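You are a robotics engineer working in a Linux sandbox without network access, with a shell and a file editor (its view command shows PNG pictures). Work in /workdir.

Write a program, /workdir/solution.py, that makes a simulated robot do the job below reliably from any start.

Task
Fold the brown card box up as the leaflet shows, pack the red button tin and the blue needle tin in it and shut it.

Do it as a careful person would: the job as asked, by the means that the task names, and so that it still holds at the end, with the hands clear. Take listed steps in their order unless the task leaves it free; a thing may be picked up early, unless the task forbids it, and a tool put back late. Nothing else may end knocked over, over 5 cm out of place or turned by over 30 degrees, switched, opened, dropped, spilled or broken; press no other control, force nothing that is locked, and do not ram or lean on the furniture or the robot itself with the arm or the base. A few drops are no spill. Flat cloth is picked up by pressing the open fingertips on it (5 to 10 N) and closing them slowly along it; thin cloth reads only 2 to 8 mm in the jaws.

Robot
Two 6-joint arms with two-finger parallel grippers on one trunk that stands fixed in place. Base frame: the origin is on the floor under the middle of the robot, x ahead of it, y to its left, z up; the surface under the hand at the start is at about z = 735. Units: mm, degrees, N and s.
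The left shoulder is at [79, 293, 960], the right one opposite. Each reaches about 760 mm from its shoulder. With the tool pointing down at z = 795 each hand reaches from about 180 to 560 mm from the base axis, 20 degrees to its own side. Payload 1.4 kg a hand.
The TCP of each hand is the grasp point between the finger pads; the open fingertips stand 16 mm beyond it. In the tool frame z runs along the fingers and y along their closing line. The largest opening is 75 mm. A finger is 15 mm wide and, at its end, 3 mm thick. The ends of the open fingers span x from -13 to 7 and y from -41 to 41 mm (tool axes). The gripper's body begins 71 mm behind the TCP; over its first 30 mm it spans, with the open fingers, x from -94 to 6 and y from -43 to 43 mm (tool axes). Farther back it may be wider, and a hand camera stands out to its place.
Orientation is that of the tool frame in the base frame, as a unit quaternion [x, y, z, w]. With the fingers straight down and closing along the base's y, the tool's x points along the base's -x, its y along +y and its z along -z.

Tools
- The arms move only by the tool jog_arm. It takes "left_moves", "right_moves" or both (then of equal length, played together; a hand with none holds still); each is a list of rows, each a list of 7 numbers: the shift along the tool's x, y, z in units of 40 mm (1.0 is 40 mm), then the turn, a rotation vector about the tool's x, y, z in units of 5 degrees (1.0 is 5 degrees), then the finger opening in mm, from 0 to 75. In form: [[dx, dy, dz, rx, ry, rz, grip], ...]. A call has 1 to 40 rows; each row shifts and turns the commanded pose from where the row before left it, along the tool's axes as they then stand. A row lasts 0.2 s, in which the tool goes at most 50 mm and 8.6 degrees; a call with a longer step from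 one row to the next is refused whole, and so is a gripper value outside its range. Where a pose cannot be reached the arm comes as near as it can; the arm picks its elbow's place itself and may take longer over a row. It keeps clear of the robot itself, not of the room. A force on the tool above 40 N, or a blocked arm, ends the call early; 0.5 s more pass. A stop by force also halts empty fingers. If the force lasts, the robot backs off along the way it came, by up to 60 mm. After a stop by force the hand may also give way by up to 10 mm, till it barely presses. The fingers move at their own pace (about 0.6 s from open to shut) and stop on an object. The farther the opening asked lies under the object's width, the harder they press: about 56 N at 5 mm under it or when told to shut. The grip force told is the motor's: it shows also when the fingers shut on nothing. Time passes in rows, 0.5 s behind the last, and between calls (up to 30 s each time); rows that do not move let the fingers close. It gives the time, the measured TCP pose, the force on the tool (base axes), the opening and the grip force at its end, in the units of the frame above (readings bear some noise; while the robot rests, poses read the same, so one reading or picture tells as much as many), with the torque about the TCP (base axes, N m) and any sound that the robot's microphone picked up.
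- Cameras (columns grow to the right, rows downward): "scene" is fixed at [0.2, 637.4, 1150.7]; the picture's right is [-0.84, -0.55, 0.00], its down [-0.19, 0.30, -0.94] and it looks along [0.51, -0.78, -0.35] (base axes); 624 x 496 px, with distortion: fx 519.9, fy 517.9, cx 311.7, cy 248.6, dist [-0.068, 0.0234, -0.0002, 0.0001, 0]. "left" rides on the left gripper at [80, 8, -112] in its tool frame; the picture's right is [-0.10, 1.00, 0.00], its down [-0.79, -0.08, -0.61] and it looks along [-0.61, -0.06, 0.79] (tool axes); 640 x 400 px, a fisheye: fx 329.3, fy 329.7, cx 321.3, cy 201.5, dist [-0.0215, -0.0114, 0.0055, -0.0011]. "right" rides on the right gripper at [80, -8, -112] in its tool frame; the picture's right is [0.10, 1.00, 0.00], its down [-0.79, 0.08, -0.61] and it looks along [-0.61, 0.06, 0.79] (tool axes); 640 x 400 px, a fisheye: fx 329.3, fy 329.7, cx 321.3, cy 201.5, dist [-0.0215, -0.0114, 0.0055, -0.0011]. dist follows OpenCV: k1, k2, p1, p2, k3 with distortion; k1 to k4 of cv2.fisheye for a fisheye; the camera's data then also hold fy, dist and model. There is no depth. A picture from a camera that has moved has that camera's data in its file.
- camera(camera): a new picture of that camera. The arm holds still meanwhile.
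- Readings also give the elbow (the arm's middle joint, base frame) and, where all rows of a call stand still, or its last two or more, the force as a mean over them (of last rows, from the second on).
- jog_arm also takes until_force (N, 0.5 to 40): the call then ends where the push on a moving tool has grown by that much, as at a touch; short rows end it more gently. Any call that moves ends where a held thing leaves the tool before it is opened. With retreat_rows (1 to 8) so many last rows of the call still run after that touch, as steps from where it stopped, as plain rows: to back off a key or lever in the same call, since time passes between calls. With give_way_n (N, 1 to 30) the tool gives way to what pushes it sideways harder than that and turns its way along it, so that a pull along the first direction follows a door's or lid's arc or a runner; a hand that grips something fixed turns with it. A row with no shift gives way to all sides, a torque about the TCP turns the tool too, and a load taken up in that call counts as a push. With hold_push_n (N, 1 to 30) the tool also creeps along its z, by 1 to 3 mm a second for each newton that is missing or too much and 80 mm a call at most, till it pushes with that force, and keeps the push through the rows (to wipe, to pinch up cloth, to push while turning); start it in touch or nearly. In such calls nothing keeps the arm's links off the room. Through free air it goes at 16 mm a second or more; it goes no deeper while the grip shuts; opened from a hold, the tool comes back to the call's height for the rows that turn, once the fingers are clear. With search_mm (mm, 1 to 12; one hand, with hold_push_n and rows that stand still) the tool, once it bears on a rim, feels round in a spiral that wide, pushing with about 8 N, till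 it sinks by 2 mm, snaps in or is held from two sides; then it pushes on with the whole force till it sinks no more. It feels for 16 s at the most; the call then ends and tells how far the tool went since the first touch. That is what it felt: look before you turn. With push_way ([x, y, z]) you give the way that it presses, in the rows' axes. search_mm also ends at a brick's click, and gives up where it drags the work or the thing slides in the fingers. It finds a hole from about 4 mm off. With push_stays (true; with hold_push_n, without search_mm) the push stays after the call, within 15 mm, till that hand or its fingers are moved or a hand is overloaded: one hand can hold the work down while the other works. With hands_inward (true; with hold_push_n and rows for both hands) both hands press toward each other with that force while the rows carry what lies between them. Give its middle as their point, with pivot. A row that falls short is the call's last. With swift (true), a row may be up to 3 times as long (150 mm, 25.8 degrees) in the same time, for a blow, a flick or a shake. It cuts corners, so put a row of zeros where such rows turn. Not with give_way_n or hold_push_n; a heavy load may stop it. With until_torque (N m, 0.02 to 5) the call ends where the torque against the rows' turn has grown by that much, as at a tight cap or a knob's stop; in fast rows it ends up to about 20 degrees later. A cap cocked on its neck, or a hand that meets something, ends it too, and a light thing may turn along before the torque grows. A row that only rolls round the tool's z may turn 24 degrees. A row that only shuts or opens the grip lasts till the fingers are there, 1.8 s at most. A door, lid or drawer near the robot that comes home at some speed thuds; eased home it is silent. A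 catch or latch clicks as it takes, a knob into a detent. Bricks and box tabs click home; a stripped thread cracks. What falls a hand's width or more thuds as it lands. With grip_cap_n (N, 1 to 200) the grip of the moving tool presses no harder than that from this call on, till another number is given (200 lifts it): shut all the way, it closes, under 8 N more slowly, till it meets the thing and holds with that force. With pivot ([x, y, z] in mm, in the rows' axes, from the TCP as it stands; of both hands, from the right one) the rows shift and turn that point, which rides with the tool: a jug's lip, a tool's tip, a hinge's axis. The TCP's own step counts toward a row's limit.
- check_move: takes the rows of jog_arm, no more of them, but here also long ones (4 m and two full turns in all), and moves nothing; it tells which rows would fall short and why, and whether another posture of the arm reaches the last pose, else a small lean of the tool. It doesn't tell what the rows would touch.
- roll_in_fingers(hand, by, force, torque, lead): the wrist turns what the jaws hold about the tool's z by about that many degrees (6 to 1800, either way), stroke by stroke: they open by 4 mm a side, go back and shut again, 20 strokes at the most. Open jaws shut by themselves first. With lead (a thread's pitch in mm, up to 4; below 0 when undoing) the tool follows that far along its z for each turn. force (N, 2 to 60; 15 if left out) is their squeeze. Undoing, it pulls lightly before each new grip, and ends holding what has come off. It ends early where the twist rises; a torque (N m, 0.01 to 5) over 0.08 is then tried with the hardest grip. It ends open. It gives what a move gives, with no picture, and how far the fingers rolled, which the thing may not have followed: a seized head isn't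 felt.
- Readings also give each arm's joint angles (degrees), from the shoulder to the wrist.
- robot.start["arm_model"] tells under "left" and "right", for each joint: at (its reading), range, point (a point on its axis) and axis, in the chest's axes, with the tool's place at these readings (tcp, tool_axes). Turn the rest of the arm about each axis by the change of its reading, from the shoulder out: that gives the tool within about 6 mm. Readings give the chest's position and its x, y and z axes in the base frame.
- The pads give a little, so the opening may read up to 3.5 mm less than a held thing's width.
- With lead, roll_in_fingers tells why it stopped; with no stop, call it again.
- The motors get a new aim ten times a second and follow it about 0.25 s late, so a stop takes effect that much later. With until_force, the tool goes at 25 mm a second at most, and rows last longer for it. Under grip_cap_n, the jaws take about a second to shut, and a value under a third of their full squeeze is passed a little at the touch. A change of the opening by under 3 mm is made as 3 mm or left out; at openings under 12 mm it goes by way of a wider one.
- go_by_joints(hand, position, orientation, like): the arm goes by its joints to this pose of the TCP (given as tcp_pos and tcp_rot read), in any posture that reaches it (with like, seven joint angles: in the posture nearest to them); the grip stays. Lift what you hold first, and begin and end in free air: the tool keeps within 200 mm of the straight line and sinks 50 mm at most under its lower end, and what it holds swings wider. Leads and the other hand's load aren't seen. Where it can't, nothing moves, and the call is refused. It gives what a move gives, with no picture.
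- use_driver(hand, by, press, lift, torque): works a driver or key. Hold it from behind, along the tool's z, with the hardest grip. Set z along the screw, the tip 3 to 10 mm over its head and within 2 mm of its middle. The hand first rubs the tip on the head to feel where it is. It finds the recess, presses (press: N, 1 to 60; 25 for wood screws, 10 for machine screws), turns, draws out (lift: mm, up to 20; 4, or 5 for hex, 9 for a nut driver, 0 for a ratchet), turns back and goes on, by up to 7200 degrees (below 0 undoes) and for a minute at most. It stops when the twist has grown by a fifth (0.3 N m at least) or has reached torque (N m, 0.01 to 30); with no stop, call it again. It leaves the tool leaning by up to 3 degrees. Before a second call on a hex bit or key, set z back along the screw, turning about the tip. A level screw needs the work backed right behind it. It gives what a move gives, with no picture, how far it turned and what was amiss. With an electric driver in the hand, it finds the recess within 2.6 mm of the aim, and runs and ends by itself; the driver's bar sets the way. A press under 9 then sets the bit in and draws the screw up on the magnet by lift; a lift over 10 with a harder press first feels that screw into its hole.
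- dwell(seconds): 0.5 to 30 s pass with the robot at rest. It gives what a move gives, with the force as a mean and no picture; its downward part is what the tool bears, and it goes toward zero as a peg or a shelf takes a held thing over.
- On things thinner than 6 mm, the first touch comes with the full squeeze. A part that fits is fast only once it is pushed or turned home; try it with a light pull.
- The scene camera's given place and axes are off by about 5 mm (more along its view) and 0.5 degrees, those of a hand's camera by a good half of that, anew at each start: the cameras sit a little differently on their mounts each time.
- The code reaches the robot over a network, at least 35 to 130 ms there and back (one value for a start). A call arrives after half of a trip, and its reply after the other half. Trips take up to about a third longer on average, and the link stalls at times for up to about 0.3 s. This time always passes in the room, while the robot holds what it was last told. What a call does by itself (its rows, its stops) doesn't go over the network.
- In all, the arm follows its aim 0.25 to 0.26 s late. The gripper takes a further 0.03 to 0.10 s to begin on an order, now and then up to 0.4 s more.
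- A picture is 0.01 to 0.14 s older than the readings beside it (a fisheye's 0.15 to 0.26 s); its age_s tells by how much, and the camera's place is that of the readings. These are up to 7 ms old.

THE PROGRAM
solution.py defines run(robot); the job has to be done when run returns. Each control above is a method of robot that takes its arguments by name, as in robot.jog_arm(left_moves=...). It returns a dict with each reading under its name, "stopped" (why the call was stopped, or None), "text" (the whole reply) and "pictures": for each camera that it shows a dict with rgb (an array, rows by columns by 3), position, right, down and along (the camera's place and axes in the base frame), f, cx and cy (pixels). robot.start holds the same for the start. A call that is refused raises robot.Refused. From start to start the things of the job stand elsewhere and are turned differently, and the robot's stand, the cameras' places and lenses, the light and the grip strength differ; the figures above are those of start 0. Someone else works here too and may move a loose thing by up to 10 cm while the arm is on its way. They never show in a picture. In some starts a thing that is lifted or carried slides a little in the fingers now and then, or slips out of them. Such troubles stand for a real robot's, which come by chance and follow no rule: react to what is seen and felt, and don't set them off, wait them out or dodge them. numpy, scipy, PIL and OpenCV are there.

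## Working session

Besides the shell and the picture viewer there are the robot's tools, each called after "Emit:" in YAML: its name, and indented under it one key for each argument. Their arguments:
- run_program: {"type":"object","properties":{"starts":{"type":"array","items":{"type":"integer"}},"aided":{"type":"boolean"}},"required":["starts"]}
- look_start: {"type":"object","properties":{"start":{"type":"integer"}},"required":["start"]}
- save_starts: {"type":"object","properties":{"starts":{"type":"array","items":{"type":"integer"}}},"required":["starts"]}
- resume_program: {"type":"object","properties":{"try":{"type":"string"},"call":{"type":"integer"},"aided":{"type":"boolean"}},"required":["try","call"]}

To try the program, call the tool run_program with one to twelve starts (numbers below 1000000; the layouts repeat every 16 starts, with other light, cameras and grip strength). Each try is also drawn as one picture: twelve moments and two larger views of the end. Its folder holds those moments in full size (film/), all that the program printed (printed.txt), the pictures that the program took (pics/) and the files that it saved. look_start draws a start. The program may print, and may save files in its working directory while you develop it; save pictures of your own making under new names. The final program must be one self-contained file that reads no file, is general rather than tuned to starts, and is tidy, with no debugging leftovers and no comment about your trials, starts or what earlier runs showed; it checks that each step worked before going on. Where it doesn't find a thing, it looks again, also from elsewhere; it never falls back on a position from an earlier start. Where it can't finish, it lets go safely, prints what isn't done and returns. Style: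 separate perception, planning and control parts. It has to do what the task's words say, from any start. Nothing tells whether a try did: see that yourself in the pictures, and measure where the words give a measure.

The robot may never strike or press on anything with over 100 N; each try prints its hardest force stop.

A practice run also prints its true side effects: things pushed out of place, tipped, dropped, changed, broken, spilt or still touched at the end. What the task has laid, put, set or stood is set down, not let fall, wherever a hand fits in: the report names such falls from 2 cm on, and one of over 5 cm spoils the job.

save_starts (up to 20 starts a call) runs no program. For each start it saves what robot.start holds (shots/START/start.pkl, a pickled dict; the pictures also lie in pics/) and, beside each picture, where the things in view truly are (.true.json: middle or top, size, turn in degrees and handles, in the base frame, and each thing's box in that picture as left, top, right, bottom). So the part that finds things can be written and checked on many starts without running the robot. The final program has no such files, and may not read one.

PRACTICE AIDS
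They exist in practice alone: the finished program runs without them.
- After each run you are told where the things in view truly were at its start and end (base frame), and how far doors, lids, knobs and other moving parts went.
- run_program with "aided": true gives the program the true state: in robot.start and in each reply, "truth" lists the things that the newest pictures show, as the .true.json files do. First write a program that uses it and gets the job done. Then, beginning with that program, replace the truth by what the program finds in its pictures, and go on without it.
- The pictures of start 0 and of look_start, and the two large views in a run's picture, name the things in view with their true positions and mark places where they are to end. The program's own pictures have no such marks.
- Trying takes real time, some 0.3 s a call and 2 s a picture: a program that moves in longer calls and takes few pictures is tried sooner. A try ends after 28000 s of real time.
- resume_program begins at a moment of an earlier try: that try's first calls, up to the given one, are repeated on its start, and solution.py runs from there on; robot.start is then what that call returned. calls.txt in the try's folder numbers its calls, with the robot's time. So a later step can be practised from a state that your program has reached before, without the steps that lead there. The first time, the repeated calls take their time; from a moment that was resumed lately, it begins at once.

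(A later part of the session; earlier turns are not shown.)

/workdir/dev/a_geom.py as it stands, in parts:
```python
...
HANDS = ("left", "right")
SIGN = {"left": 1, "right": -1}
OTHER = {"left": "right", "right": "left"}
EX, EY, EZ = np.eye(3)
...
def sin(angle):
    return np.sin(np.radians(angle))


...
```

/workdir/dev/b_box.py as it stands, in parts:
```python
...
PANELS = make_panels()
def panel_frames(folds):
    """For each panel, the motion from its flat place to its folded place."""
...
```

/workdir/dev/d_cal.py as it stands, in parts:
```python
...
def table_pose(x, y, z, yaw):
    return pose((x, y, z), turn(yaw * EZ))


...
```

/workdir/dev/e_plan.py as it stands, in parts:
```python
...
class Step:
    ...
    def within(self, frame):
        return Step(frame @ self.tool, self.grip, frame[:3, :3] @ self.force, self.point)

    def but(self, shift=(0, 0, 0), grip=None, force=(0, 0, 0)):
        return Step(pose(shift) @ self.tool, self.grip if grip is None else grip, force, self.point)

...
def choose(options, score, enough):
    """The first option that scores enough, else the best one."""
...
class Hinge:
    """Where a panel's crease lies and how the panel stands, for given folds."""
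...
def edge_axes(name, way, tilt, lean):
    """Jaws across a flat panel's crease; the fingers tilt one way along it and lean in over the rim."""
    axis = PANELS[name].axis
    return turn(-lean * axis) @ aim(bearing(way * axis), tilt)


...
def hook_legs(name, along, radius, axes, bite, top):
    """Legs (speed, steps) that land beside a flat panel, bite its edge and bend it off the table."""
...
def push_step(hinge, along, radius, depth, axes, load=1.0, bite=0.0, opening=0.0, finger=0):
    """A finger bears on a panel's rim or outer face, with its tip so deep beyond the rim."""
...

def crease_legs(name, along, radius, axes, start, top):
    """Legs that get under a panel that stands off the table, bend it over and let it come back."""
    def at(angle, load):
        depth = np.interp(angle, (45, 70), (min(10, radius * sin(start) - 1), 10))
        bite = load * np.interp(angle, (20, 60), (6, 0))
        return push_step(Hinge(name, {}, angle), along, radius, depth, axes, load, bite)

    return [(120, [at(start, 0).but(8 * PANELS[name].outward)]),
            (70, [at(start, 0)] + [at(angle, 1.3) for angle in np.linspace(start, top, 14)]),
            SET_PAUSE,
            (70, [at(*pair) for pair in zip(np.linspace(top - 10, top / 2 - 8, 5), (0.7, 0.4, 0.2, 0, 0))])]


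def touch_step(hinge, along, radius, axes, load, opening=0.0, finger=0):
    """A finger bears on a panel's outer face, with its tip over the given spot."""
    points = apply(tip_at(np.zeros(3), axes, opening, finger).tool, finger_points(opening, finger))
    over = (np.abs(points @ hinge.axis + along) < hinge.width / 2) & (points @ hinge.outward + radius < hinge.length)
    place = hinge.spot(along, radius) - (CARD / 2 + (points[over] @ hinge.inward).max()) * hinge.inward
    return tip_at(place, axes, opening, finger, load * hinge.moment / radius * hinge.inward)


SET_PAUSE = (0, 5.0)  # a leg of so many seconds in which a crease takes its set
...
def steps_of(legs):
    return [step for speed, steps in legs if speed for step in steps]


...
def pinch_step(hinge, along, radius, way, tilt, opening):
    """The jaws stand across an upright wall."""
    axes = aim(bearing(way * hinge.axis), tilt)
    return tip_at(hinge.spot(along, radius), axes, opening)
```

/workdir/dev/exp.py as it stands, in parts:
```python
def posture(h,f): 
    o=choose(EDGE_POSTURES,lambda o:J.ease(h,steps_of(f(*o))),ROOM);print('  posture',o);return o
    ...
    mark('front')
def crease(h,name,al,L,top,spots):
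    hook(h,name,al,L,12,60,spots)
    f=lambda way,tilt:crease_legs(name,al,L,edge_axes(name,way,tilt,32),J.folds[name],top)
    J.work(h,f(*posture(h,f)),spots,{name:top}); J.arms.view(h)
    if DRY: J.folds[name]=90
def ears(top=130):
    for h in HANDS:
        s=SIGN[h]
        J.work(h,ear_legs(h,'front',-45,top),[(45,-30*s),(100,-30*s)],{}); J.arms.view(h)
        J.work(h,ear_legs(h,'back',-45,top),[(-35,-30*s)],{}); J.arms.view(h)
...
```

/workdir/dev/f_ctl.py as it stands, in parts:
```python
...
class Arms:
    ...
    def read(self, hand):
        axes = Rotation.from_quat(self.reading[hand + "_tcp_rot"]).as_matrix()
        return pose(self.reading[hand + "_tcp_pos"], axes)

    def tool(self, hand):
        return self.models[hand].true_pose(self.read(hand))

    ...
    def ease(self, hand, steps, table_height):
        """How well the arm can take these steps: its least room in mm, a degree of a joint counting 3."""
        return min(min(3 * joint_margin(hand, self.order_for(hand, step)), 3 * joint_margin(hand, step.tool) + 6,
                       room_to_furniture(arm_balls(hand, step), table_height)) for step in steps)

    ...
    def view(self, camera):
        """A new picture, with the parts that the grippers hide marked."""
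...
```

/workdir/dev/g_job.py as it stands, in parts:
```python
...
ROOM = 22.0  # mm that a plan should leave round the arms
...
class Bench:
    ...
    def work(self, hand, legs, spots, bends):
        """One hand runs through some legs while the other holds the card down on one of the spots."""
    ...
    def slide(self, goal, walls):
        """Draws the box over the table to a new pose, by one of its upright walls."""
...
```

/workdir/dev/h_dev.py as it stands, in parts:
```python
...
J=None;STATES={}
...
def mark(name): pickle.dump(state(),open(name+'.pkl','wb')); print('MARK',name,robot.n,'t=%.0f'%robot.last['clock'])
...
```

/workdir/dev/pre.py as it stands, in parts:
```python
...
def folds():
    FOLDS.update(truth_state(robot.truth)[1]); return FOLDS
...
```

```bash
cd /workdir; cat mk.sh out.sh; cat dev/c_see.py dev/d_cal.py dev/rig0.py dev/dbg.py dev/fitv.py
```

```text
cd /workdir; cat dev/a_geom.py dev/b_box.py dev/c_see.py dev/d_cal.py dev/rig0.py dev/dbg.py dev/e_plan.py dev/f_ctl.py dev/g_job.py dev/h_dev.py dev/exp.py - > solution.py; python3 dev/dry.py
cd /workdir; d=$(ls -d runs/* | tail -1); echo $d; cat $d/out.txt;  ls $d/pics/*.png | xargs -n1 basename | tr '\n' ' '
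CAMERA_MOUNT = {
    "left": pose((81.7, 9.2, -110.8), Rotation.from_matrix(
        [[-0.0959, -0.7866, -0.6099], [0.9954, -0.0758, -0.0587], [0, -0.6128, 0.7903]]).as_matrix()),
    "right": pose((79.9, -9.3, -110.9), Rotation.from_matrix(
        [[0.0993, -0.7866, -0.6094], [0.9951, 0.0787, 0.0605], [0, -0.6124, 0.7905]]).as_matrix()),
}


def hand_solids(opening):
    """Corner points of convex solids that cover the gripper, in tool axes."""
    finger = vec((4, 0, 16), (-5, 0, 16), (4, 3, 16), (-5, 3, 16), (7, 0, -62), (-62, 0, -62),
                 (7, 32, -62), (-40, 32, -62))
    solids = [(finger + opening / 2 * EY) * (1, s, 1) for s in (1, -1)]
    reach = max(43, opening / 2 + 32)
    solids.append(vec(*[(x, y, z) for x in (7, -94) for y in (-reach, reach) for z in (-62, -75)]))
    solids.append(vec(*[(x, y, z) for x in (7, -94) for y in (-45, 45) for z in (-75, -230)]))
    return solids


class EdgeMarks:
    """Points along the cut edges and the creases of the blank."""

    def __init__(self, spacing=5.0):
        rows = []
        for index, (name, panel) in enumerate(PANELS.items()):
            corners = panel.outline
            area = cv2.contourArea(corners.astype(np.float32), True)
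            edges = [(a, b, np.sign(area), k == 0) for k, (a, b) in enumerate(zip(corners, np.roll(corners, -1, 0)))]
            if name == "floor":
                edges = []
                for s in (1, -1):
                    slot = vec((-71.7, 20.5), (-67, 20.5), (-67, 60), (-71.7, 60)) * (1, s)
                    edges += [(a, b, -s, False) for a, b in zip(slot, np.roll(slot, -1, 0))]
            children = [child for child in PANELS.values() if child.parent == name]
            for a, b, side, crease in edges:
                along = unit(b - a)
                count = max(1, round(np.linalg.norm(b - a) / spacing))
                for share in (np.arange(count) + 0.5) / count:
                    point = np.append(a + share * (b - a), 0)
                    if not any(abs((point - c.pivot) @ c.outward) < 0.1 for c in children):
                        rows.append([index, crease, *point, *along, 0, side * along[1], -side * along[0], 0])
        rows = np.array(rows)
        self.panel, self.crease = rows[:, 0].astype(int), rows[:, 1] > 0
        self.point, self.along, self.outward = rows[:, 2:5], rows[:, 5:8], rows[:, 8:11]


MARKS = EdgeMarks()


def stacked_frames(folds):
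    return np.array(list(panel_frames(folds).values()))


def carry(frames, points, shift=1.0):
    return np.einsum("nij,nj->ni", frames[:, :3, :3], points) + shift * frames[:, :3, 3]


def hidden_by_card(frames, eye, points, margin=2.0):
    """Which points lie behind some panel, seen from the eye."""
    hidden = np.zeros(len(points), bool)
    for frame, panel in zip(frames, PANELS.values()):
        a, b = apply(inverse(frame), eye), apply(inverse(frame), points)
        crosses = (a[2] * b[:, 2] < 0) & (np.abs(b[:, 2]) > 0.3)
        hit = a + (b - a) * (a[2] / np.where(crosses, a[2] - b[:, 2], 1))[:, None]
        low, high = panel.outline.min(0) - margin, panel.outline.max(0) + margin
        hidden |= crosses & (hit[:, :2] > low).all(1) & (hit[:, :2] < high).all(1)
    return hidden


def sample(image, pixels):
    flat = np.asarray(pixels, np.float32).reshape(len(pixels), -1, 2)
    values = cv2.remap(image, flat[..., 0], flat[..., 1], cv2.INTER_LINEAR)
    return values.reshape(np.shape(pixels)[:-1] + image.shape[2:])


def tint(rgb):
    """Two log ratios of the colour channels, free of brightness."""
    logs = np.log(np.asarray(rgb, np.float32).clip(0) + 4)
    return np.stack([logs[..., 0] - logs[..., 1], logs[..., 1] - logs[..., 2]], -1)


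def clear_mask(view, solids, grow=5):
    """Ones where the picture shows the room; the solids are in the camera's frame."""
    height, width = view.rgb.shape[:2]
    blocked = np.ones((height, width), np.uint8)
    blocked[1:-1, 1:-1] = 0
    if view.fisheye:
        rows, columns = np.indices(blocked.shape)
        blocked[np.hypot(columns - view.centre[0], rows - view.centre[1]) > view.focal[0]] = 1
    for solid in solids:
        between = np.linspace(solid[:, None], solid[None], 5).reshape(-1, 3)
        between = between[between[:, 2] > 0.3 * np.linalg.norm(between, axis=1)]
        if len(between) > 2:
            pixels = view.project(np.eye(4), between).astype(np.int32)
            cv2.fillConvexPoly(blocked, cv2.convexHull(pixels), 1)
    return 1.0 - cv2.dilate(blocked, np.ones((2 * grow + 1,) * 2, np.uint8)).astype(np.float32)


class EdgeSearch:
    """Scores, across each visible edge of the model, where the picture shows that edge."""

    def __init__(self, view, camera, folds, reach):
        self.view = view
        frames = stacked_frames(folds)
        own = frames[MARKS.panel]
        eye = camera[:3, 3]
        sight = unit(eye - carry(own, MARKS.point))
        facing = (own[:, :3, 2] * sight).sum(1)
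        flat = MARKS.point + np.outer(np.sign(facing), EZ) * CARD / 2
        bent = np.array([abs(folds.get(name, 0.0)) for name in PANELS])[MARKS.panel]
        inset = np.where(facing > 0, CARD / 2 * np.tan(np.radians(np.minimum(bent, 120)) / 2), 0)
        flat -= MARKS.outward * (MARKS.crease * inset)[:, None]
        points = carry(own, flat)
        outward = carry(own, MARKS.outward, 0)
        pixel = view.project(camera, points)
        along = unit(view.project(camera, points + carry(own, MARKS.along, 0)) - pixel)
        normal = along[:, ::-1] * (1, -1)
        scale = ((view.project(camera, points + outward) - pixel) * normal).sum(1)
        normal *= np.sign(scale)[:, None]
        far_face = view.project(camera, carry(own, flat * (1, 1, -1)))
        band = np.maximum(((far_face - pixel) * normal).sum(1), 0) * ~MARKS.crease
        keep = (np.abs(facing) > 0.15) & (~MARKS.crease | (bent > 35)) & (sample(view.clear, pixel) > 0.99)
        keep &= ~hidden_by_card(frames, eye, points) & (MARKS.crease | ~self.in_slit(frames, points + 4 * outward, own))
        self.panel, self.flat, self.crease = MARKS.panel[keep], flat[keep], MARKS.crease[keep]
        self.pixel, self.normal = pixel[keep], normal[keep]
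        self.offsets = np.arange(-reach, reach + 1.0)
        self.score = np.zeros((keep.sum(), len(self.offsets)))
        if keep.any():
            self.score = self.scores(along[keep], np.minimum(band[keep], 12), reach)
        self.place = self.peaks()

    @staticmethod
    def in_slit(frames, beyond, own):
        """Edges that have a panel lying flush right beside them."""
        flush = np.zeros(len(beyond), bool)
        for frame, panel in zip(frames, PANELS.values()):
            p = apply(inverse(frame), beyond)
            hull = panel.outline
            inside = (p[:, :2] > hull.min(0)).all(1) & (p[:, :2] < hull.max(0)).all(1) & (np.abs(p[:, 2]) < 4)
            other = np.array([q is not panel for q in PANELS.values()])[MARKS.panel]
            flush |= inside & other & (np.abs(own[:, :3, 2] @ frame[:3, 2]) > 0.95)
        return flush

    def scores(self, along, band, reach):
        """Fits card face, dark cut face and background to the colours at each offset."""
        window = np.arange(-5.0, 18.0)
        steps = np.arange(-reach + window[0], reach + window[-1] + 1)
        line = self.pixel[:, None] + steps[None, :, None] * self.normal[:, None]
        image = self.view.rgb.astype(np.float32)
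        colours = np.mean([sample(image, line + k * along[:, None]) for k in (-2, 0, 2)], 0)
        strips = np.lib.stride_tricks.sliding_window_view(colours, len(window), 1)
        face = np.tile(1 / (1 + np.exp(2.2 * window)), (len(band), 1))
        beyond = 1 / (1 + np.exp(2.2 * (band[:, None] - window)))
        weight = (window <= band[:, None] + 5) * np.minimum(1, 3 / np.maximum(band, 1e-3)[:, None] + face + beyond)
        weight /= weight.sum(1, keepdims=True)
        basis = np.stack([face + 0.25 * (1 - face - beyond), beyond], 2)
        weighted = basis * weight[..., None]
        solver = weighted @ np.linalg.inv(basis.transpose(0, 2, 1) @ weighted)
        fitted = strips @ solver[:, None]
        mean = strips @ weight[:, None, :, None]
        misfit = strips - fitted @ basis.transpose(0, 2, 1)[:, None]
        contrast = vec((1, 1, 1), (6, -6, 0), (0, 3, -3)) / 3

        def power(values):
            return (((contrast @ values) ** 2).sum(2) * weight[:, None]).sum(2)

        gain = np.maximum(power(strips - mean) - 1.5 * power(misfit), 0)
        strength = np.sqrt(gain) / (mean[..., 0].mean(2) + 10)
        off_colour = (((tint(fitted[..., 0]) - self.view.card_tint) / (0.11, 0.22)) ** 2).sum(2)
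        clear = sample(self.view.clear, self.pixel[:, None] + self.offsets[None, :, None] * self.normal[:, None])
        self.trust = np.exp(-0.5 * np.maximum(off_colour - 1, 0)) * clear
        return strength

    def peaks(self):
        """Keeps the local maxima of the scores and returns their places to a fraction of a pixel."""
        s = self.score
        if not len(s):
            return s
        before, after = np.roll(s, 1, 1), np.roll(s, -1, 1)
        peak = (s > before) & (s >= after)
        peak[:, [0, -1]] = False
        place = self.offsets + 0.5 * (after - before) / np.maximum(2 * s - before - after, 1e-6) * peak
        self.score = peak * self.trust * s**2 / (s**2 + 0.07**2) * (s > 0.025)
        return place

    def predict(self, camera, frames):
        pixels = self.view.project(camera, carry(frames[self.panel], self.flat))
        return ((pixels - self.pixel) * self.normal).sum(1)

    def match(self, predicted, blur):
        """The likely offset of each edge near the predicted one, and how sure it is."""
        likely = self.score * np.exp(-0.5 * ((self.place - predicted[:, None]) / blur) ** 2)
        total = likely.sum(1)
        return (likely * self.place).sum(1) / (total + 1e-12), total / (total + 0.25)


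def fit_edges(views, scene_for, spread, blurs, start=None):
    """Fits parameters to the edges in some views.

    scene_for(parameters) gives the cameras' poses in the box's frame and the
    folds. The prior is zero with the given spread, the search narrows through
    the blurs (pixels). Returns the parameters, the information that the
    pictures give on them, and each view's search with the sureness of its edges.
    """
    spread = np.asarray(spread, float)
    prior = np.diag(spread**-2) if spread.ndim == 1 else np.linalg.inv(spread)
    x = np.zeros(len(prior)) if start is None else np.array(start, float)

    def predict(parameters):
        cameras, folds = scene_for(parameters)
        frames = stacked_frames(folds)
        return [s.predict(camera, frames) for s, camera in zip(searches, cameras)]

    for blur in blurs:
        cameras, folds = scene_for(x)
        searches = [EdgeSearch(v, camera, folds, int(3 * blur) + 3) for v, camera in zip(views, cameras)]
        origin, here = x.copy(), predict(x)
        slopes = [np.array(s).T for s in zip(*[[(b - a) / 0.05 for a, b in zip(here, predict(x + 0.05 * d))]
                                               for d in np.eye(len(x))])]
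        for _ in range(6):
            information, pull = np.zeros_like(prior), -prior @ x
            for search, base, slope in zip(searches, here, slopes):
                predicted = base + slope @ (x - origin)
                found, search.sure = search.match(predicted, blur)
                search.miss = found - predicted
                weight = search.sure * np.where(search.crease, 0.2, 1) / (1 + 0.4 * blur) ** 2
                information += slope.T @ (slope * weight[:, None])
                pull += slope.T @ (weight * search.miss)
            x = x + np.linalg.solve(information + prior, pull)
    return x, information, searches


def nudge(six):
    return pose(six[:3], turn(six[3:6]))


TIP_MARKS = vec((6.5, -39.3, 16), (6.5, 39.3, 16))


def find_fingertips(hand, views):
    """Pixels of the open fingers' tips, from views with different backgrounds."""
    view, mount = views[0], CAMERA_MOUNT[hand]
    grey = np.mean([v.rgb.mean(2) / v.rgb[100:250, 180:460].mean() for v in views], 0).astype(np.float32)
    grey = cv2.GaussianBlur(grey, (0, 0), 0.8)
    slope = np.dstack([cv2.Sobel(grey, cv2.CV_32F, 1, 0), cv2.Sobel(grey, cv2.CV_32F, 0, 1)])
    shifts = np.mgrid[-22:22.1:0.25, -22:22.1:0.25].reshape(2, -1).T
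    found = []
    for mark, s in zip(TIP_MARKS, (-1, 1)):
        rim = vec((6.5, 42.8, 2), (6.5, 40.6, 16), (6.5, 37.9, 16), (-2, 37.7, 16)) * (1, s, 1)
        corners = view.project(mount, rim)
        total = 0
        for a, b in zip(corners, corners[1:]):
            normal = unit(b - a)[::-1] * (-s, s)
            line = np.linspace(a, b, 10)[1:-1]
            total = total + np.sqrt(np.maximum(sample(slope, line[:, None] + shifts) @ normal, 0)).mean(0)
        found.append(view.project(mount, mark) + shifts[np.argmax(total)])
    return np.array(found)


class ArmModel:
    """What an arm's readings leave out: its joints' zero errors and its camera's seat."""

    def __init__(self, hand, errors=np.zeros(12)):
        self.hand = hand
        self.errors = errors
        self.mount = nudge(errors[6:]) @ CAMERA_MOUNT[hand]

    def true_pose(self, read):
        return tool_pose(self.hand, joints_for(self.hand, read) + self.errors[:6])

    def read_pose(self, true, strain=0.0):
        return tool_pose(self.hand, joints_for(self.hand, true) - self.errors[:6] + strain)


def table_pose(x, y, z, yaw):
    return pose((x, y, z), turn(yaw * EZ))


def yaw_of(frame):
    return atan2(frame[1, 0], frame[0, 0])


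def calibrate(sightings, fingertips, box):
    """Arm models and the box's pose that explain the sightings of the flat blank.

    A sighting is (hand, read tool pose, tool pose in the box's frame for the
    nominal camera seat, information on the latter).
    """
    spread = np.r_[np.tile([1.5, 1, 1.5, 3, 3, 3, 2.5, 2.5, 2.5, 0.3, 0.3, 0.3], 2), 30, 30, 10, 10]
    noise = np.diag([0.7, 0.7, 0.7, 0.2, 0.2, 0.2]) ** 2
    scales = [np.linalg.cholesky(np.linalg.inv(np.linalg.inv(s[3] + 1e-4 * np.eye(6)) + noise)).T
              for s in sightings]

    def unpack(x):
        return {h: ArmModel(h, x[12 * k:12 * k + 12]) for k, h in enumerate(HANDS)}, box @ table_pose(*x[24:])

    def misses(x):
        arms, frame = unpack(x)
        out = [x / spread]
        for (hand, read, seen, _), scale in zip(sightings, scales):
            arm = arms[hand]
            error = inverse(frame @ seen) @ arm.true_pose(read) @ nudge(arm.errors[6:])
            out.append(scale @ np.r_[error[:3, 3], turn_of(error)])
        for hand, (view, pixels) in fingertips.items():
            out.append((view.project(arms[hand].mount, TIP_MARKS) - pixels).ravel() / 0.3)
        return np.concatenate(out)

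    x = least_squares(misses, np.zeros(len(spread)), loss="soft_l1", f_scale=2, x_scale=spread, ftol=1e-4).x
    return unpack(x)


import pickle, time
np.set_printoptions(suppress=True, precision=1, linewidth=200)
SHORT={'front wall':'front','wall top':'top','inner wall':'inner','back wall':'back','lid flap':'flap','left lid wing':'left wing','right lid wing':'right wing'}
def truth_state(tr):
    B=None;f={}
    for t in tr:
        if t['name']=='brown card box': B=(t['centre'],t['yaw']+90,t['tilt'])
        elif 'now' in t: n=t['name'][15:]; f[SHORT.get(n,n)]=t['now']
    return B,f
SAID={}
def brief(tr):
    B,f=truth_state(tr);out=[]
    if B:
        b='<%d %d %d y%d t%d>'%(*B[0],B[1],B[2])
        if b!=SAID.get('B'): out.append(b);SAID['B']=b
    for k,v in sorted(f.items()):
        if abs(v-SAID.get(k,0))>1.5: SAID[k]=v;out.append(f"{''.join(w[0] for w in k.split()) if ' ' in k else k}={v:.0f}")
    return ' '.join(out)
def draw(view,cam,folds,search=None,sc=1):
    im=cv2.resize(view.rgb,None,fx=sc,fy=sc,interpolation=cv2.INTER_CUBIC)
    if hasattr(view,'clear'):
        cs,_=cv2.findContours((view.clear>.5).astype(np.uint8),cv2.RETR_LIST,cv2.CHAIN_APPROX_SIMPLE); cv2.drawContours(im,[(c*sc).astype(np.int32) for c in cs],-1,(0,120,255),1)
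    if search is None:
      for F,p in zip(stacked_frames(folds),PANELS.values()):
        o=np.c_[p.outline,np.full(len(p.outline),0)]
        P=np.concatenate([np.linspace(a,b,8) for a,b in zip(o,np.roll(o,-1,0))])
        cv2.polylines(im,[(((view.project(cam,apply(F,P))+.5)*sc-.5)*16).astype(np.int32)],True,(255,0,255),1,cv2.LINE_AA,4)
    else:
        px=view.project(cam,carry(stacked_frames(folds)[search.panel],search.flat))
        for u,s in zip(px,search.sure): cv2.circle(im,tuple((((u+.5)*sc-.5)*16).astype(int)),20,(0,255,255) if s>.4 else (255,0,0),-1,cv2.LINE_AA,4)
    return im
def sheet(ims,cols,sc=1,out='/workdir/v/a.png'):
    h=max(i.shape[0] for i in ims);w=max(i.shape[1] for i in ims)
    W=np.zeros((h*((len(ims)+cols-1)//cols),w*cols,3),np.uint8)
    for k,i in enumerate(ims): W[h*(k//cols):h*(k//cols)+i.shape[0],w*(k%cols):w*(k%cols)+i.shape[1]]=i
    cv2.imwrite(out,cv2.resize(W[...,::-1],None,fx=sc,fy=sc,interpolation=cv2.INTER_AREA))
def true_box(tr):
    (c,yaw,_),f=truth_state(tr); A=[];Bp=[]
    fr=panel_frames(f)
    for t in tr:
        if 'pivot' in t:
            n=t['name'][15:];n=SHORT.get(n,n);p=PANELS[n]
            if p.parent=='floor' or (n in('top','inner','lid') and max(abs(v) for v in f.values())<1): A.append(p.pivot[:2]);Bp.append(t['pivot'][:2])
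    A.append([0,0]);Bp.append(c[:2]);A=np.array(A);Bp=np.array(Bp)
    r=least_squares(lambda x:np.r_[(A@turn(x[2]*EZ)[:2,:2].T+x[:2]-Bp).ravel(),x[2]-yaw],[c[0],c[1],yaw]).x
    return pose([r[0],r[1],736.5],turn(r[2]*EZ))
def read_tool(e,h): return pose(e['read'][h+'_tcp_pos'],Rotation.from_quat(e['read'][h+'_tcp_rot']).as_matrix())
# fitv.py run idx,idx.. : refit logged pictures with truth folds and draw
exec(open('/workdir/dev/all.py').read())
import sys
def load(e):
    st=e['state'];v=View(e['pic']);c=v.name=e['cam'];M={h:ArmModel(h,st['err'][h]) for h in HANDS};T={h:M[h].true_pose(read_tool(e,h)) for h in HANDS}
    v.pose=T[c]@M[c].mount if c in HANDS else v.read_pose
    v.clear=clear_mask(v,[apply(inverse(v.pose)@T[h],s) for h in HANDS for s in hand_solids(e['read'][h+'_gripper_width'])])
    v.card_tint=st['tints'].get(c);v.T=T;v.M=M
    return v
if __name__=='__main__':
  L=pickle.load(open(sys.argv[1]+'/log.pkl','rb'));ims=[]
  for i in map(int,sys.argv[2].split(',')):
    e=L[i];v=load(e);c=v.name;st=e['state'];f=e['folds']
    sc=lambda p:([inverse(st['BH'][c]@table_pose(*p[:4]))@v.T[c]@pose(axes=turn(p[4:]))@v.M[c].mount],f)
    p,I,(S,)=fit_edges([v],sc,[15,15,3,8,.4,.4,.4],[20,14,8,4,2,1]);F=st['BH'][c]@table_pose(*p[:4]);D=inverse(true_box(e['truth']))@F
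    print(e['n'],c,p,'vs truth',D[:3,3],round(yaw_of(D),1),(S.sure>.4).sum(),len(S.sure));ims.append(draw(v,sc(p)[0][0],f,S))
  sheet(ims,2)
```

```bash
cd /workdir; cat runs/031_start1/out.txt; echo ------; tail -40 runs/030_start1/out.txt
```

```text
  posture (1, 15)
  plan left ease 51; hold [190. -25.] z[ 0.4  0.4 -0.8] ease 44 apart 32 card 33
   locate 165 right [ 3.9  7.1 -5.8 -1.1] n=67/67
   locate 167 left [ 3.4 -1.  -1.8  0.7] n=75/75
168 l [187.8 115.5 -1.9] e[-2.2 0.1 0.1] F[-2 1 5] <349 10 737 y2 t0> front=89 inner=94 lbe=75 ls=90 rbe=78 rs=90 top=85
169 l [186. 104.7 -1.7] e[-4. -2.3 0.3] F[-7 14 6] 
170 l [192.6 71. 34.1] e[ 2.6 -20.7 1.1] F[ 3 -1 1] lw=8
171 l [190. 98.6 45.9] e[ 0. -1.7 -2.1] F[ 5 -2 -1] 
  posture (1, 15)
  plan left ease 47; hold [190. -25.] z[ 0.4  0.4 -0.8] ease 44 apart 63 card 33
   locate 176 left [ 0.1 -0.4 -2.3  0.1] n=75/76
177 l [184.8 47. 3.6] e[-5.2 5. -6.5] F[-6 2 3] 
179 l [190.4 84. 26.5] e[ 0.4 0.5 -2.7] F[ 5 0 -2] 
  posture (-1, 15)
  plan right ease 42; hold [190.  25.] z[ 0.1 -0.6 -0.8] ease 44 apart 33 card 36
   locate 184 left [ 0.4  0.2  1.8 -0.1] n=69/69
   locate 186 right [1.5 1.2 0.3 0. ] n=80/80
187 r [ 188.3 -115.5 -2.6] e[-1.7 -0.1 -0.6] F[-3 -1 3] 
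188 r [ 186.5 -104.1 -2.3] e[-3.5 2.9 -0.3] F[ -6 -14 4] 
189 r [190.9 -71.7 32.1] e[ 0.9 19.9 -0.9] F[-3 -3 0] rw=8
190 r [190.1 -99.8 45.7] e[ 0.1 0.4 -2.3] F[ 7 4 -2] 
  posture (-1, 15)
  plan right ease 47; hold [190.  25.] z[ 0.1 -0.6 -0.8] ease 44 apart 60 card 36
   locate 195 right [-0.4 -1.8 -0.6 -0.2] n=71/71
196 r [184.7 -47.2 3.7] e[-5.3 -5.2 -6.4] F[-6 -3 2] rw=10
198 r [188.6 -83.9 27.3] e[-1.4 -0.4 -1.8] F[-3 -1 -1] 
MARK wings 199 t=348
   locate 203 left [-0.3  2.5  0.4 -0.5] n=109/164
204 l [ 0.2 77. 26.2] e[0.2 0.5 0.2] F[1 0 4] w2.5/14.4N <349 13 736 y2 t0> lfe=90
205 l [127.5 87.3 34.9] e[1.3 0.2 0.7] F[-5 2 1] w2.5/15.5N <405 69 743 y-63 t1>
206 l [126.8 87.3 32. ] e[0.6 0.2 1.8] F[-4 3 1] <405 70 737 y-63 t0>
   locate 208 left [-1.7  2.6 -1.8 -0. ] n=95/167
MARK slid2 208 t=363
  posture (-1, 15)
  plan right ease 73; hold [160.   0.] z[ 0.3  0.3 -0.9] ease 25 apart 27 card 13
   locate 212 left [ 5.4 -2.9 -1.  -0. ] n=87/136
   locate 214 right [ 1.   0.5 -5.2  0.5] n=82/86
215 r [307.5 -3.3 -1.7] e[-1.5 -3.3 0.3] F[1 0 3] <405 69 737 y-63 t0>
216 r [297.9 -3.8 -1.9] e[-2.7 -3.8 0.1] F[12 -2 1] 
217 r [290. -2.2 27.8] e[ 3. -2.2 -2.2] F[8 0 1] flap=45
218 r [295.1 -1.2 43. ] e[-0.5 -1.2 -2. ] F[-1 -1 -2] flap=18
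  posture (-1, 15)
  plan right ease 26; hold [160.   0.] z[ 0.3  0.3 -0.9] ease 25 apart 76 card 13
   locate 223 right [ 1.7  1.5 -1.5  0.2] n=93/114
224 r [238.8 -4.3 5.2] e[-2.6 -4.3 -0.2] F[-5 -7 5] flap=172
226 r [276.1 0.6 28.4] e[-1.2 0.6 1.9] F[-1 0 0] flap=101
MARK flap 227 t=398
MARK parked 233 t=405
------
171 l [190.3 113.9 33.8] e[ 0.3 -1. -1.4] F[ 8 -3 -1] lw=6
  posture (1, 15)
  plan left ease 47; hold [190. -25.] z[ 0.4  0.4 -0.8] ease 44 apart 63 card 33
   locate 176 left [-0.3 -0.7 -2.   0.3] n=78/78
177 l [185. 44.1 9. ] e[-5. 2.1 -3.9] F[-4 2 2] 
179 l [189.9 83.8 28.5] e[-0.1 -1. -1.1] F[ 6 -1 -1] 
  posture (-1, 15)
  plan right ease 47; hold [190.  25.] z[ 0.4 -0.4 -0.8] ease 44 apart 39 card 34
   locate 184 left [ 1.6 -0.1 -0.1 -0.1] n=64/67
   locate 186 right [ 4.2 -0.   0.4  0.1] n=78/78
187 r [ 185.7 -116.6 -3. ] e[-4.3 -1.2 -1. ] F[-6 -3 5] <352 10 737 y2 t0>
188 r [ 184.4 -103.9 -2.3] e[-5.6 3.1 -0.3] F[ -8 -14 5] 
189 r [ 185. -100.3 16. ] e[-5. -1. -6.1] F[ -6 -15 -1] rw=25
190 r [ 186.6 -116.6 32.5] e[-3.4 -1.7 -2.8] F[-5 -3 0] rw=6
  posture (-1, 15)
  plan right ease 47; hold [190.  25.] z[ 0.4 -0.4 -0.8] ease 44 apart 63 card 34
   locate 195 right [-1.  -0.7 -0.5 -0.2] n=71/71
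196 r [186.5 -56.4 7.9] e[ -3.5 -14.4 -5.1] F[-2 -8 7] rw=137
198 r [186.6 -86.3 26.3] e[-3.4 -1.4 -3.3] F[ 2 1 -2] rw=81
MARK wings 199 t=346
   locate 203 left [ 0.6  1.7  2.8 -0.9] n=106/156
204 l [-1.3 76.2 26.1] e[-1.3 -0.3 0.1] F[0 0 0] w2.5/14.7N <353 11 736 y2 t0>
205 l [127. 89.6 35. ] e[ 0.4 -1.3 0.6] F[-4 2 0] w2.5/14.3N <406 75 744 y-68 t1>
206 l [126.4 90. 32.3] e[-0.2 -1. 1.9] F[-2 1 0] <406 75 737 y-68 t0>
   locate 208 left [ 0.9  2.6 -2.6  0.2] n=91/166
MARK slid2 208 t=362
  posture (-1, 15)
  plan right ease 75; hold [160.   0.] z[ 0.3  0.3 -0.9] ease 26 apart 34 card 14
   locate 212 left [ 5.  -2.8 -1.7 -0. ] n=82/120
   locate 214 right [ 8.1  0.  -5.6  0.5] n=74/78
215 r [308.6 -4.3 -1.9] e[-0.4 -4.3 0.1] F[-1 -5 7] <407 73 737 y-68 t0>
216 r [297.8 -3.8 -1.8] e[-2.8 -3.8 0.2] F[13 3 8] 
217 r [294.7 -3.7 15.4] e[ 0.9 -3.7 -4.4] F[12 -2 1] flap=23
218 r [309.1 -3.1 29.3] e[-0.2 -3.1 -3.7] F[ 0 -2 -1] flap=7
  posture (-1, 15)
  plan right ease 47; hold [160.   0.] z[ 0.3  0.3 -0.9] ease 26 apart 75 card 14
   locate 223 right [ 0.  -1.  -1.6  0.2] n=100/114
224 r [241.3 -4.9 6.1] e[ 0.5 -4.9 -1.3] F[0 0 6] flap=170
226 r [278.6 -2.5 25.9] e[ 0. -2.5 -1.3] F[-2 -5 1] flap=100
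MARK flap 227 t=397
```

View /workdir/start0/pics/000_scene.png

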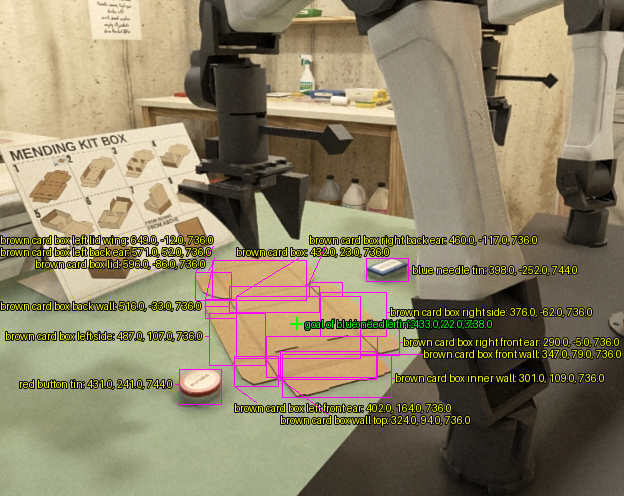

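```bash
cd /workdir; python3 - <<'E'
import re
s=open('dev/e_plan.py').read()
a=s.index('def crease_legs'); b=s.index('def touch_step')
s=s[:a]+'''def crease_legs(name, along, way, tilt, start, top):
    """Legs that get one finger under a panel that stands off the table, bend it over and let it come back."""
    radius, outward = Hinge(name, {}).length, PANELS[name].outward
    gap_below = radius * sin(start)

    def at(angle, load, bite=0.0):
        axes = edge_axes(name, way, tilt, np.interp(angle, (20, 100), (18, 32)))
        depth = np.interp(angle, (45, 70), (min(10, gap_below), 9))
        return push_step(Hinge(name, {}, angle), along, radius, depth, axes, load, bite, 30, np.sign(axes[:, 1] @ outward))

    first = at(start, 0)
    down = -EZ * (gap_below < 10)
    arc = np.interp(np.arange(16), (0, 4, 15), (start, start + 24, top))
    return [(120, [first.but(5 * outward + 13 * EZ)]),
            (30, [first.but(5 * outward + down), first.but(5 * outward + down, force=4 * down)]),
            (60, [first.but(-3 * outward + down, force=3 * down - 9 * outward * (start < 40))]),
            (70, [at(angle, 1.3 * min(1, k / 2), np.interp(angle, (25, 80), (10, 0))) for k, angle in enumerate(arc)]),
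            SET_PAUSE,
            (70, [at(*pair) for pair in zip(np.linspace(top - 10, top / 2 - 8, 5), (0.7, 0.4, 0.2, 0, 0))])]


'''+s[b:]
open('dev/e_plan.py','w').write(s)
s=open('dev/exp.py').read()
a=s.index('def crease(');b=s.index('def ears')
s=s[:a]+'''def crease(h,name,al,L,top,spots):
    f=lambda way,tilt:hook_legs(name,al,L,edge_axes(name,way,tilt,10),12,45)+crease_legs(name,al,way,tilt,8,top)
    J.work(h,f(*posture(h,f)),spots,{name:top}); J.arms.view(h)
    if DRY: J.folds[name]=90
'''+s[b:]
open('dev/exp.py','w').write(s)
E
sh mk.sh <<'E'
RESUME='030_start1/slid'
def main():
    for h in HANDS:
        J.split=4 if h=='left' else 99
        n=h+' wing';al=(190-PANELS[n].pivot[0])*PANELS[n].axis[0]
        crease(h,n,al,41,165,[(190,-25*SIGN[h]),(190,-40*SIGN[h])])
    mark('wings')
E
```

```text
  posture (1, 15)
  plan left ease 53; hold [190. -40.] z[ 0.3  0.3 -0.9] ease 56 apart 38 card 46
  posture (-1, 15)
  plan right ease 50; hold [190.  40.] z[ 0.4 -0.4 -0.8] ease 17 apart 27 card 3
MARK wings 197 t=61
```

Emit:
resume_program:
  try: "030_start1"
  call: 161
  aided: true

```text
start 1: the program ran to its end; ended at 349 s after 40 calls; force stops 0; side effects: kit box lid is still touched; picture: runs/032_start1/film.png
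truly, at the start (base frame, mm): brown card box middle [425.0, -14.0, 736.0], turned -98.0 degrees; red button tin middle [391.0, 259.0, 744.0], turned -91.0 degrees; brown card box inside top [427.0, -14.0, 738.0], turned -98.0 degrees; blue needle tin middle [417.0, -256.0, 744.0], turned -70.0 degrees; small orange t-shirt middle [601.0, 568.0, 766.0], its own corners (two of the hem, then the upper outer ends) [[569.0, 557.0, 744.0], [595.0, 550.0, 736.0], [659.0, 482.0, 736.0], [574.0, 668.0, 737.0]], the middle of its top edge [645.0, 585.0, 737.0], 21% lying open; brown card box left front ear middle [337.0, 100.0, 736.0], turned to -0.0 degrees (shut 90.0, open 0.0); brown card box right front ear middle [310.0, -101.0, 736.0], turned to -0.0 degrees (shut 90.0, open 0.0); small folded t-shirt middle [408.0, 827.0, 766.0], turned -89.0 degrees
truly, at the end (base frame, mm): brown card box middle [351.0, 9.0, 737.0], turned -88.0 degrees; red button tin middle [391.0, 259.0, 744.0], turned -91.0 degrees; brown card box inside top [353.0, 9.0, 738.0], turned -88.0 degrees; blue needle tin middle [417.0, -256.0, 744.0], turned -70.0 degrees; brown card box right lid wing middle [554.0, -54.0, 755.0], turned to 95.1 degrees (shut 90.0, open 0.0); brown card box left lid wing middle [549.0, 87.0, 755.0], turned to 94.4 degrees (shut 90.0, open 0.0); brown card box lid middle [549.0, 16.0, 736.0], turned to 0.0 degrees (shut 90.0, open 0.0); brown card box back wall middle [453.0, 13.0, 736.0], turned to -0.0 degrees (shut 90.0, open 0.0); brown card box left back ear middle [430.0, 62.0, 761.0], turned to 74.6 degrees (shut 90.0, open 0.0); brown card box lid flap middle [640.0, 19.0, 736.0], turned to 0.1 degrees (shut 90.0, open 0.0); brown card box right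 back ear middle [432.0, -38.0, 761.0], turned to 77.9 degrees (shut 90.0, open 0.0); brown card box left side middle [349.0, 86.0, 761.0], turned to 90.0 degrees (shut 90.0, open 0.0); brown card box right side middle [354.0, -67.0, 761.0], turned to 90.0 degrees (shut 90.0, open 0.0); brown card box inner wall middle [282.0, 7.0, 762.0], turned to 93.8 degrees (shut 90.0, open 0.0); brown card box wall top middle [278.0, 7.0, 786.0], turned to 85.3 degrees (shut 90.0, open 0.0); brown card box front wall middle [275.0, 6.0, 761.0], turned to 89.4 degrees (shut 90.0, open 0.0)
truly, parts that move: brown card box left front ear turns from 90 (shut) to 0 (open) degrees: -0 at the start, -0 to 89.6 on the way, 89.6 at the end; brown card box right front ear turns from 90 (shut) to 0 (open) degrees: -0 at the start, -0 to 89.6 on the way, 89.6 at the end; brown card box left side turns from 90 (shut) to 0 (open) degrees: 90 at the start, 90 to 90 on the way, 90 at the end; brown card box left back ear turns from 90 (shut) to 0 (open) degrees: 74.6 at the start, 74.6 to 74.6 on the way, 74.6 at the end; brown card box wall top turns from 90 (shut) to 0 (open) degrees: 85.3 at the start, 85.3 to 85.3 on the way, 85.3 at the end; brown card box inner wall turns from 90 (shut) to 0 (open) degrees: 93.8 at the start, 93.8 to 93.8 on the way, 93.8 at the end; brown card box front wall turns from 90 (shut) to 0 (open) degrees: 89.4 at the start, 89.4 to 89.4 on the way, 89.4 at the end; brown card box back wall turns from 90 (shut) to 0 (open) degrees: -0.1 at the start, -0.1 to -0 on the way, -0 at the end
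```

```bash
cd /workdir; sh out.sh
```

```text
runs/032_start1
  posture (1, 15)
  plan left ease 53; hold [190. -40.] z[ 0.3  0.3 -0.9] ease 56 apart 38 card 46
   locate 165 right [ 3.7  8.  -5.8 -1. ] n=67/67
   locate 167 left [ 2.9 -1.4 -1.8  0.6] n=79/79
168 l [187.8 115.7 -1.7] e[-2.2 0.3 0.3] F[ 5 -2 7] <348 9 737 y2 t0> front=89 inner=94 lbe=75 ls=90 rbe=78 rs=90 top=85
169 l [185.9 105.1 -1.6] e[-4.1 -1.9 0.4] F[-3 12 6] 
170 l [187. 104.5 3.5] e[-3. -2.3 -1.1] F[ 8 8 -2] lw=4
171 l [186.6 103.1 11. ] e[-3.4 -1. -3.2] F[-9 14 -1] lw=15
172 l [187.1 101.9 19. ] e[-2.9 3.5 -6.6] F[-2 9 -3] lw=27
173 l [189.9 110.3 36.5] e[-0.1 -1.4 -2.4] F[-1 0 -1] lw=7
174 l [188.8 115.8 10.3] e[-1.2 0.4 -1.5] F[ 7 -2 -3] w57.2/0.2N 
175 l [188.9 117.5 -1.3] e[-1.1 2.1 0.9] F[ 4 -1 7] w35.6/0.1N 
176 l [187.4 105.3 -0.9] e[-2.6 -2.1 1.3] F[-7 11 2] 
177 l [188. 103.1 10. ] e[-2. -4. -1.2] F[ 6 8 -2] lw=20
178 l [188. 86.2 28.1] e[-2. 1.2 -1.2] F[-3 6 -1] lw=59
179 l [188.1 56.9 30.3] e[-1.9 -1.7 0.8] F[-5 6 2] lw=112
180 l [188.2 40.3 10.8] e[-1.8 -0.7 0.1] F[-5 1 6] lw=160
182 l [188.9 69.1 29.7] e[-1.1 -1.5 -2.3] F[ 2 -1 -2] lw=97
183 l [189.9 79.2 29.6] e[-0.1 -2.2 -0.8] F[-3 0 0] lw=94
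  posture (-1, 15)
  plan right ease 46; hold [190.  40.] z[ 0.4 -0.4 -0.8] ease 17 apart 27 card -0
   locate 188 left [ 4.3 -0.9 -2.3  0.6] n=111/153
   locate 190 right [ 4.2 -0.1 -0.6 -0.1] n=90/92
191 r [ 187.7 -115.7 -2.1] e[-2.3 -0.3 -0.1] F[4 2 6] <351 9 737 y2 t0>
192 r [ 186.2 -104.4 -1.6] e[-3.8 2.6 0.4] F[ -8 -15 4] 
193 r [188.8 -73.9 23.6] e[-1.2 24.5 -2. ] F[-3 0 -1] rw=8
194 r [ 189.5 -111.4 35.8] e[-0.5 0.3 -3.1] F[ 6 3 -1] 
195 r [ 188.8 -117.2 10.6] e[-1.2 -1.8 -1.2] F[ 7 2 -2] 
196 r [ 189.7 -116.9 -1.9] e[-0.3 -1.5 0.3] F[ 0 -1 6] 
197 r [ 188.1 -105.3 -0.5] e[-1.9 2.2 1.7] F[ 4 -7 7] 
198 r [188. -41.5 9.7] e[-2. -0.4 -0.9] F[-1 0 6] rw=162
200 r [189. -80.3 28. ] e[-1. 1.1 -2.4] F[-4 -1 -1] rw=95
MARK wings 201 t=349
201_left.png 205_right.png 207_left.png 226_left.png 230_left.png 232_right.png 244_right.png 
```

```bash
cd /workdir
python3 - <<'E'
s=open('dev/e_plan.py').read()
s+='''
def lift_legs(wing, folds, way, tilt):
    """Legs that take the lid by a wing and bend it off the table."""
    pinch = pinch_step(Hinge(wing, {wing: 90}), 0, 16, way, tilt, 36)
    lifted = [pinch.but(grip=0).within(panel_frames({"back": back, "lid": lid})["lid"])
              for back, lid in np.linspace((folds["back"], folds["lid"]), (34, 14), 6)]
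    return [(120, [lifted[0].but(45 * EZ, grip=36)]), (80, [lifted[0].but(grip=36)] + lifted[:1] * 6), (70, lifted),
            (0, 2.0), (80, [lifted[-1].but(grip=36)] * 4 + [lifted[-1].but(-30 * lifted[-1].tool[:3, 2], grip=36)])]


def lid_step(back, lid, depth, way, tilt, load=1.0):
    lean = np.interp(back + lid, (100, 170), (38, 15))
    hinge = Hinge("lid", {"back": back}, lid)
    return push_step(hinge, 0, hinge.length, depth, edge_axes("lid", way, tilt, lean), load)


def raise_legs(folds, way, tilt):
    """Legs that get under the lid's rim and push the back wall upright."""
    depth = min(22, Hinge("flap", folds).pivot[2] - 3)
    stages = np.linspace((folds["back"], folds["lid"], depth), (90, 14, 28), 9)
    first = lid_step(*stages[0], way, tilt, 0)
    return [(120, [first.but(20 * EX)]), (90, [first] + [lid_step(*stage, way, tilt) for stage in stages])]

'''
open('dev/e_plan.py','w').write(s)
E
cat >> dev/exp.py <<'E'
def liftlid(h):
    spots=[(0,0),(-20,0),(20,0)]
    o=choose([(w+' wing',J.folds,way,t*way*(1 if w=='right' else -1)) for t in (25,15,35,5) for w in (h,OTHER[h]) for way in (1,-1)],lambda o:J.ease(h,steps_of(lift_legs(*o))),ROOM)
    print(o[0],o[2:],steps_of(lift_legs(*o))[0].tool[:3,2],steps_of(lift_legs(*o))[-1].tool[:3,2])
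    J.work(h,lift_legs(*o),spots,{'back':40});J.arms.view(h)
    if DRY: J.folds.update(back=12,lid=2)
def raiselid(h):
    f=lambda way,tilt:raise_legs(J.folds,way,tilt)+[SET_PAUSE,(90,[lid_step(b,3,25,way,tilt,0) for b in (80,65,50,35)])]
    J.work(h,f(*posture(h,f)),[(-20,0),(-35,0),(-35,-40*SIGN[h]),(-35,40*SIGN[h])],{'back':90,'lid':14});J.arms.view(h)
    if DRY: J.folds.update(back=50,lid=2)
E
sh mk.sh <<'E'
RESUME='032_start1/wings'
def main():
    if DRY: J.folds.update({'left wing':95,'right wing':95})
    J.slide(table_pose(400,60,J.box[2,3],-68),['left side','right side','front']);mark('slid2')
    crease('right','flap',0,37.5,175,[(160,0),(140,0),(185,0)]);mark('flap')
    liftlid('right');mark('lifted')
    J.split=3
    raiselid('right');mark('raised')
E
```

```text
MARK slid2 208 t=14
  posture (-1, 15)
  plan right ease 60; hold [140.   0.] z[ 0.4 -0.1 -0.9] ease 31 apart 33 card 13
MARK flap 223 t=41
right wing (1, 25) [-0.4  0.  -0.9] [ 0.4  0.  -0.9]
  plan right ease 64; hold [-20.   0.] z[ 0.4 -0.1 -0.9] ease 19 apart 27 card 1
MARK lifted 232 t=60
  posture (-1, 15)
  plan right ease 45; hold [-20.   0.] z[ 0.6 -0.1 -0.8] ease 30 apart 42 card 10
MARK raised 244 t=83
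```

Emit:
resume_program:
  try: "032_start1"
  call: 201
  aided: true

```text
start 1: the program ran to its end; ended at 442 s after 51 calls; force stops 0; side effects: kit box is still touched; picture: runs/033_start1/film.png
truly, at the start (base frame, mm): brown card box middle [425.0, -14.0, 736.0], turned -98.0 degrees; red button tin middle [391.0, 259.0, 744.0], turned -91.0 degrees; brown card box inside top [427.0, -14.0, 738.0], turned -98.0 degrees; blue needle tin middle [417.0, -256.0, 744.0], turned -70.0 degrees; small orange t-shirt middle [601.0, 568.0, 766.0], its own corners (two of the hem, then the upper outer ends) [[569.0, 557.0, 744.0], [595.0, 550.0, 736.0], [659.0, 482.0, 736.0], [574.0, 668.0, 737.0]], the middle of its top edge [645.0, 585.0, 737.0], 21% lying open; brown card box left front ear middle [337.0, 100.0, 736.0], turned to -0.0 degrees (shut 90.0, open 0.0); brown card box right front ear middle [310.0, -101.0, 736.0], turned to -0.0 degrees (shut 90.0, open 0.0); small folded t-shirt middle [408.0, 827.0, 766.0], turned -89.0 degrees
truly, at the end (base frame, mm): brown card box middle [403.0, 67.0, 736.0], turned -157.0 degrees; red button tin middle [391.0, 259.0, 744.0], turned -91.0 degrees; brown card box inside top [404.0, 65.0, 738.0], turned -157.0 degrees; blue needle tin middle [417.0, -256.0, 744.0], turned -70.0 degrees; brown card box inner wall middle [376.0, 131.0, 762.0], turned to 93.9 degrees (shut 90.0, open 0.0); brown card box lid flap middle [503.0, -166.0, 797.0], turned to 100.6 degrees (shut 90.0, open 0.0); brown card box front wall middle [373.0, 137.0, 761.0], turned to 89.4 degrees (shut 90.0, open 0.0); brown card box wall top middle [374.0, 134.0, 786.0], turned to 85.3 degrees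 (shut 90.0, open 0.0); brown card box right front ear middle [330.0, 115.0, 762.0], turned to 89.6 degrees (shut 90.0, open 0.0); brown card box left side middle [474.0, 97.0, 761.0], turned to 88.9 degrees (shut 90.0, open 0.0); brown card box right side middle [333.0, 36.0, 761.0], turned to 88.9 degrees (shut 90.0, open 0.0); brown card box lid middle [480.0, -111.0, 758.0], turned to 16.1 degrees (shut 90.0, open 0.0); brown card box right lid wing middle [413.0, -137.0, 777.0], turned to 90.7 degrees (shut 90.0, open 0.0); brown card box left lid wing middle [544.0, -81.0, 777.0], turned to 94.3 degrees (shut 90.0, open 0.0); brown card box right back ear middle [388.0, -25.0, 761.0], turned to 78.1 degrees (shut 90.0, open 0.0); brown card box left back ear middle [481.0, 13.0, 761.0], turned to 74.8 degrees (shut 90.0, open 0.0)
truly, parts that move: brown card box left front ear turns from 90 (shut) to 0 (open) degrees: -0 at the start, -0 to 89.8 on the way, 89.7 at the end; brown card box right front ear turns from 90 (shut) to 0 (open) degrees: -0 at the start, -0 to 89.6 on the way, 89.6 at the end; brown card box left side turns from 90 (shut) to 0 (open) degrees: 90 at the start, 88.5 to 90 on the way, 88.9 at the end; brown card box left back ear turns from 90 (shut) to 0 (open) degrees: 74.6 at the start, 74.5 to 77.7 on the way, 74.8 at the end; brown card box wall top turns from 90 (shut) to 0 (open) degrees: 85.3 at the start, 85.3 to 85.3 on the way, 85.3 at the end; brown card box inner wall turns from 90 (shut) to 0 (open) degrees: 93.8 at the start, 93.8 to 93.9 on the way, 93.9 at the end; brown card box front wall turns from 90 (shut) to 0 (open) degrees: 89.4 at the start, 89.4 to 89.4 on the way, 89.4 at the end; brown card box back wall turns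 from 90 (shut) to 0 (open) degrees: -0.1 at the start, -0.1 to 19.4 on the way, 1 at the end
```

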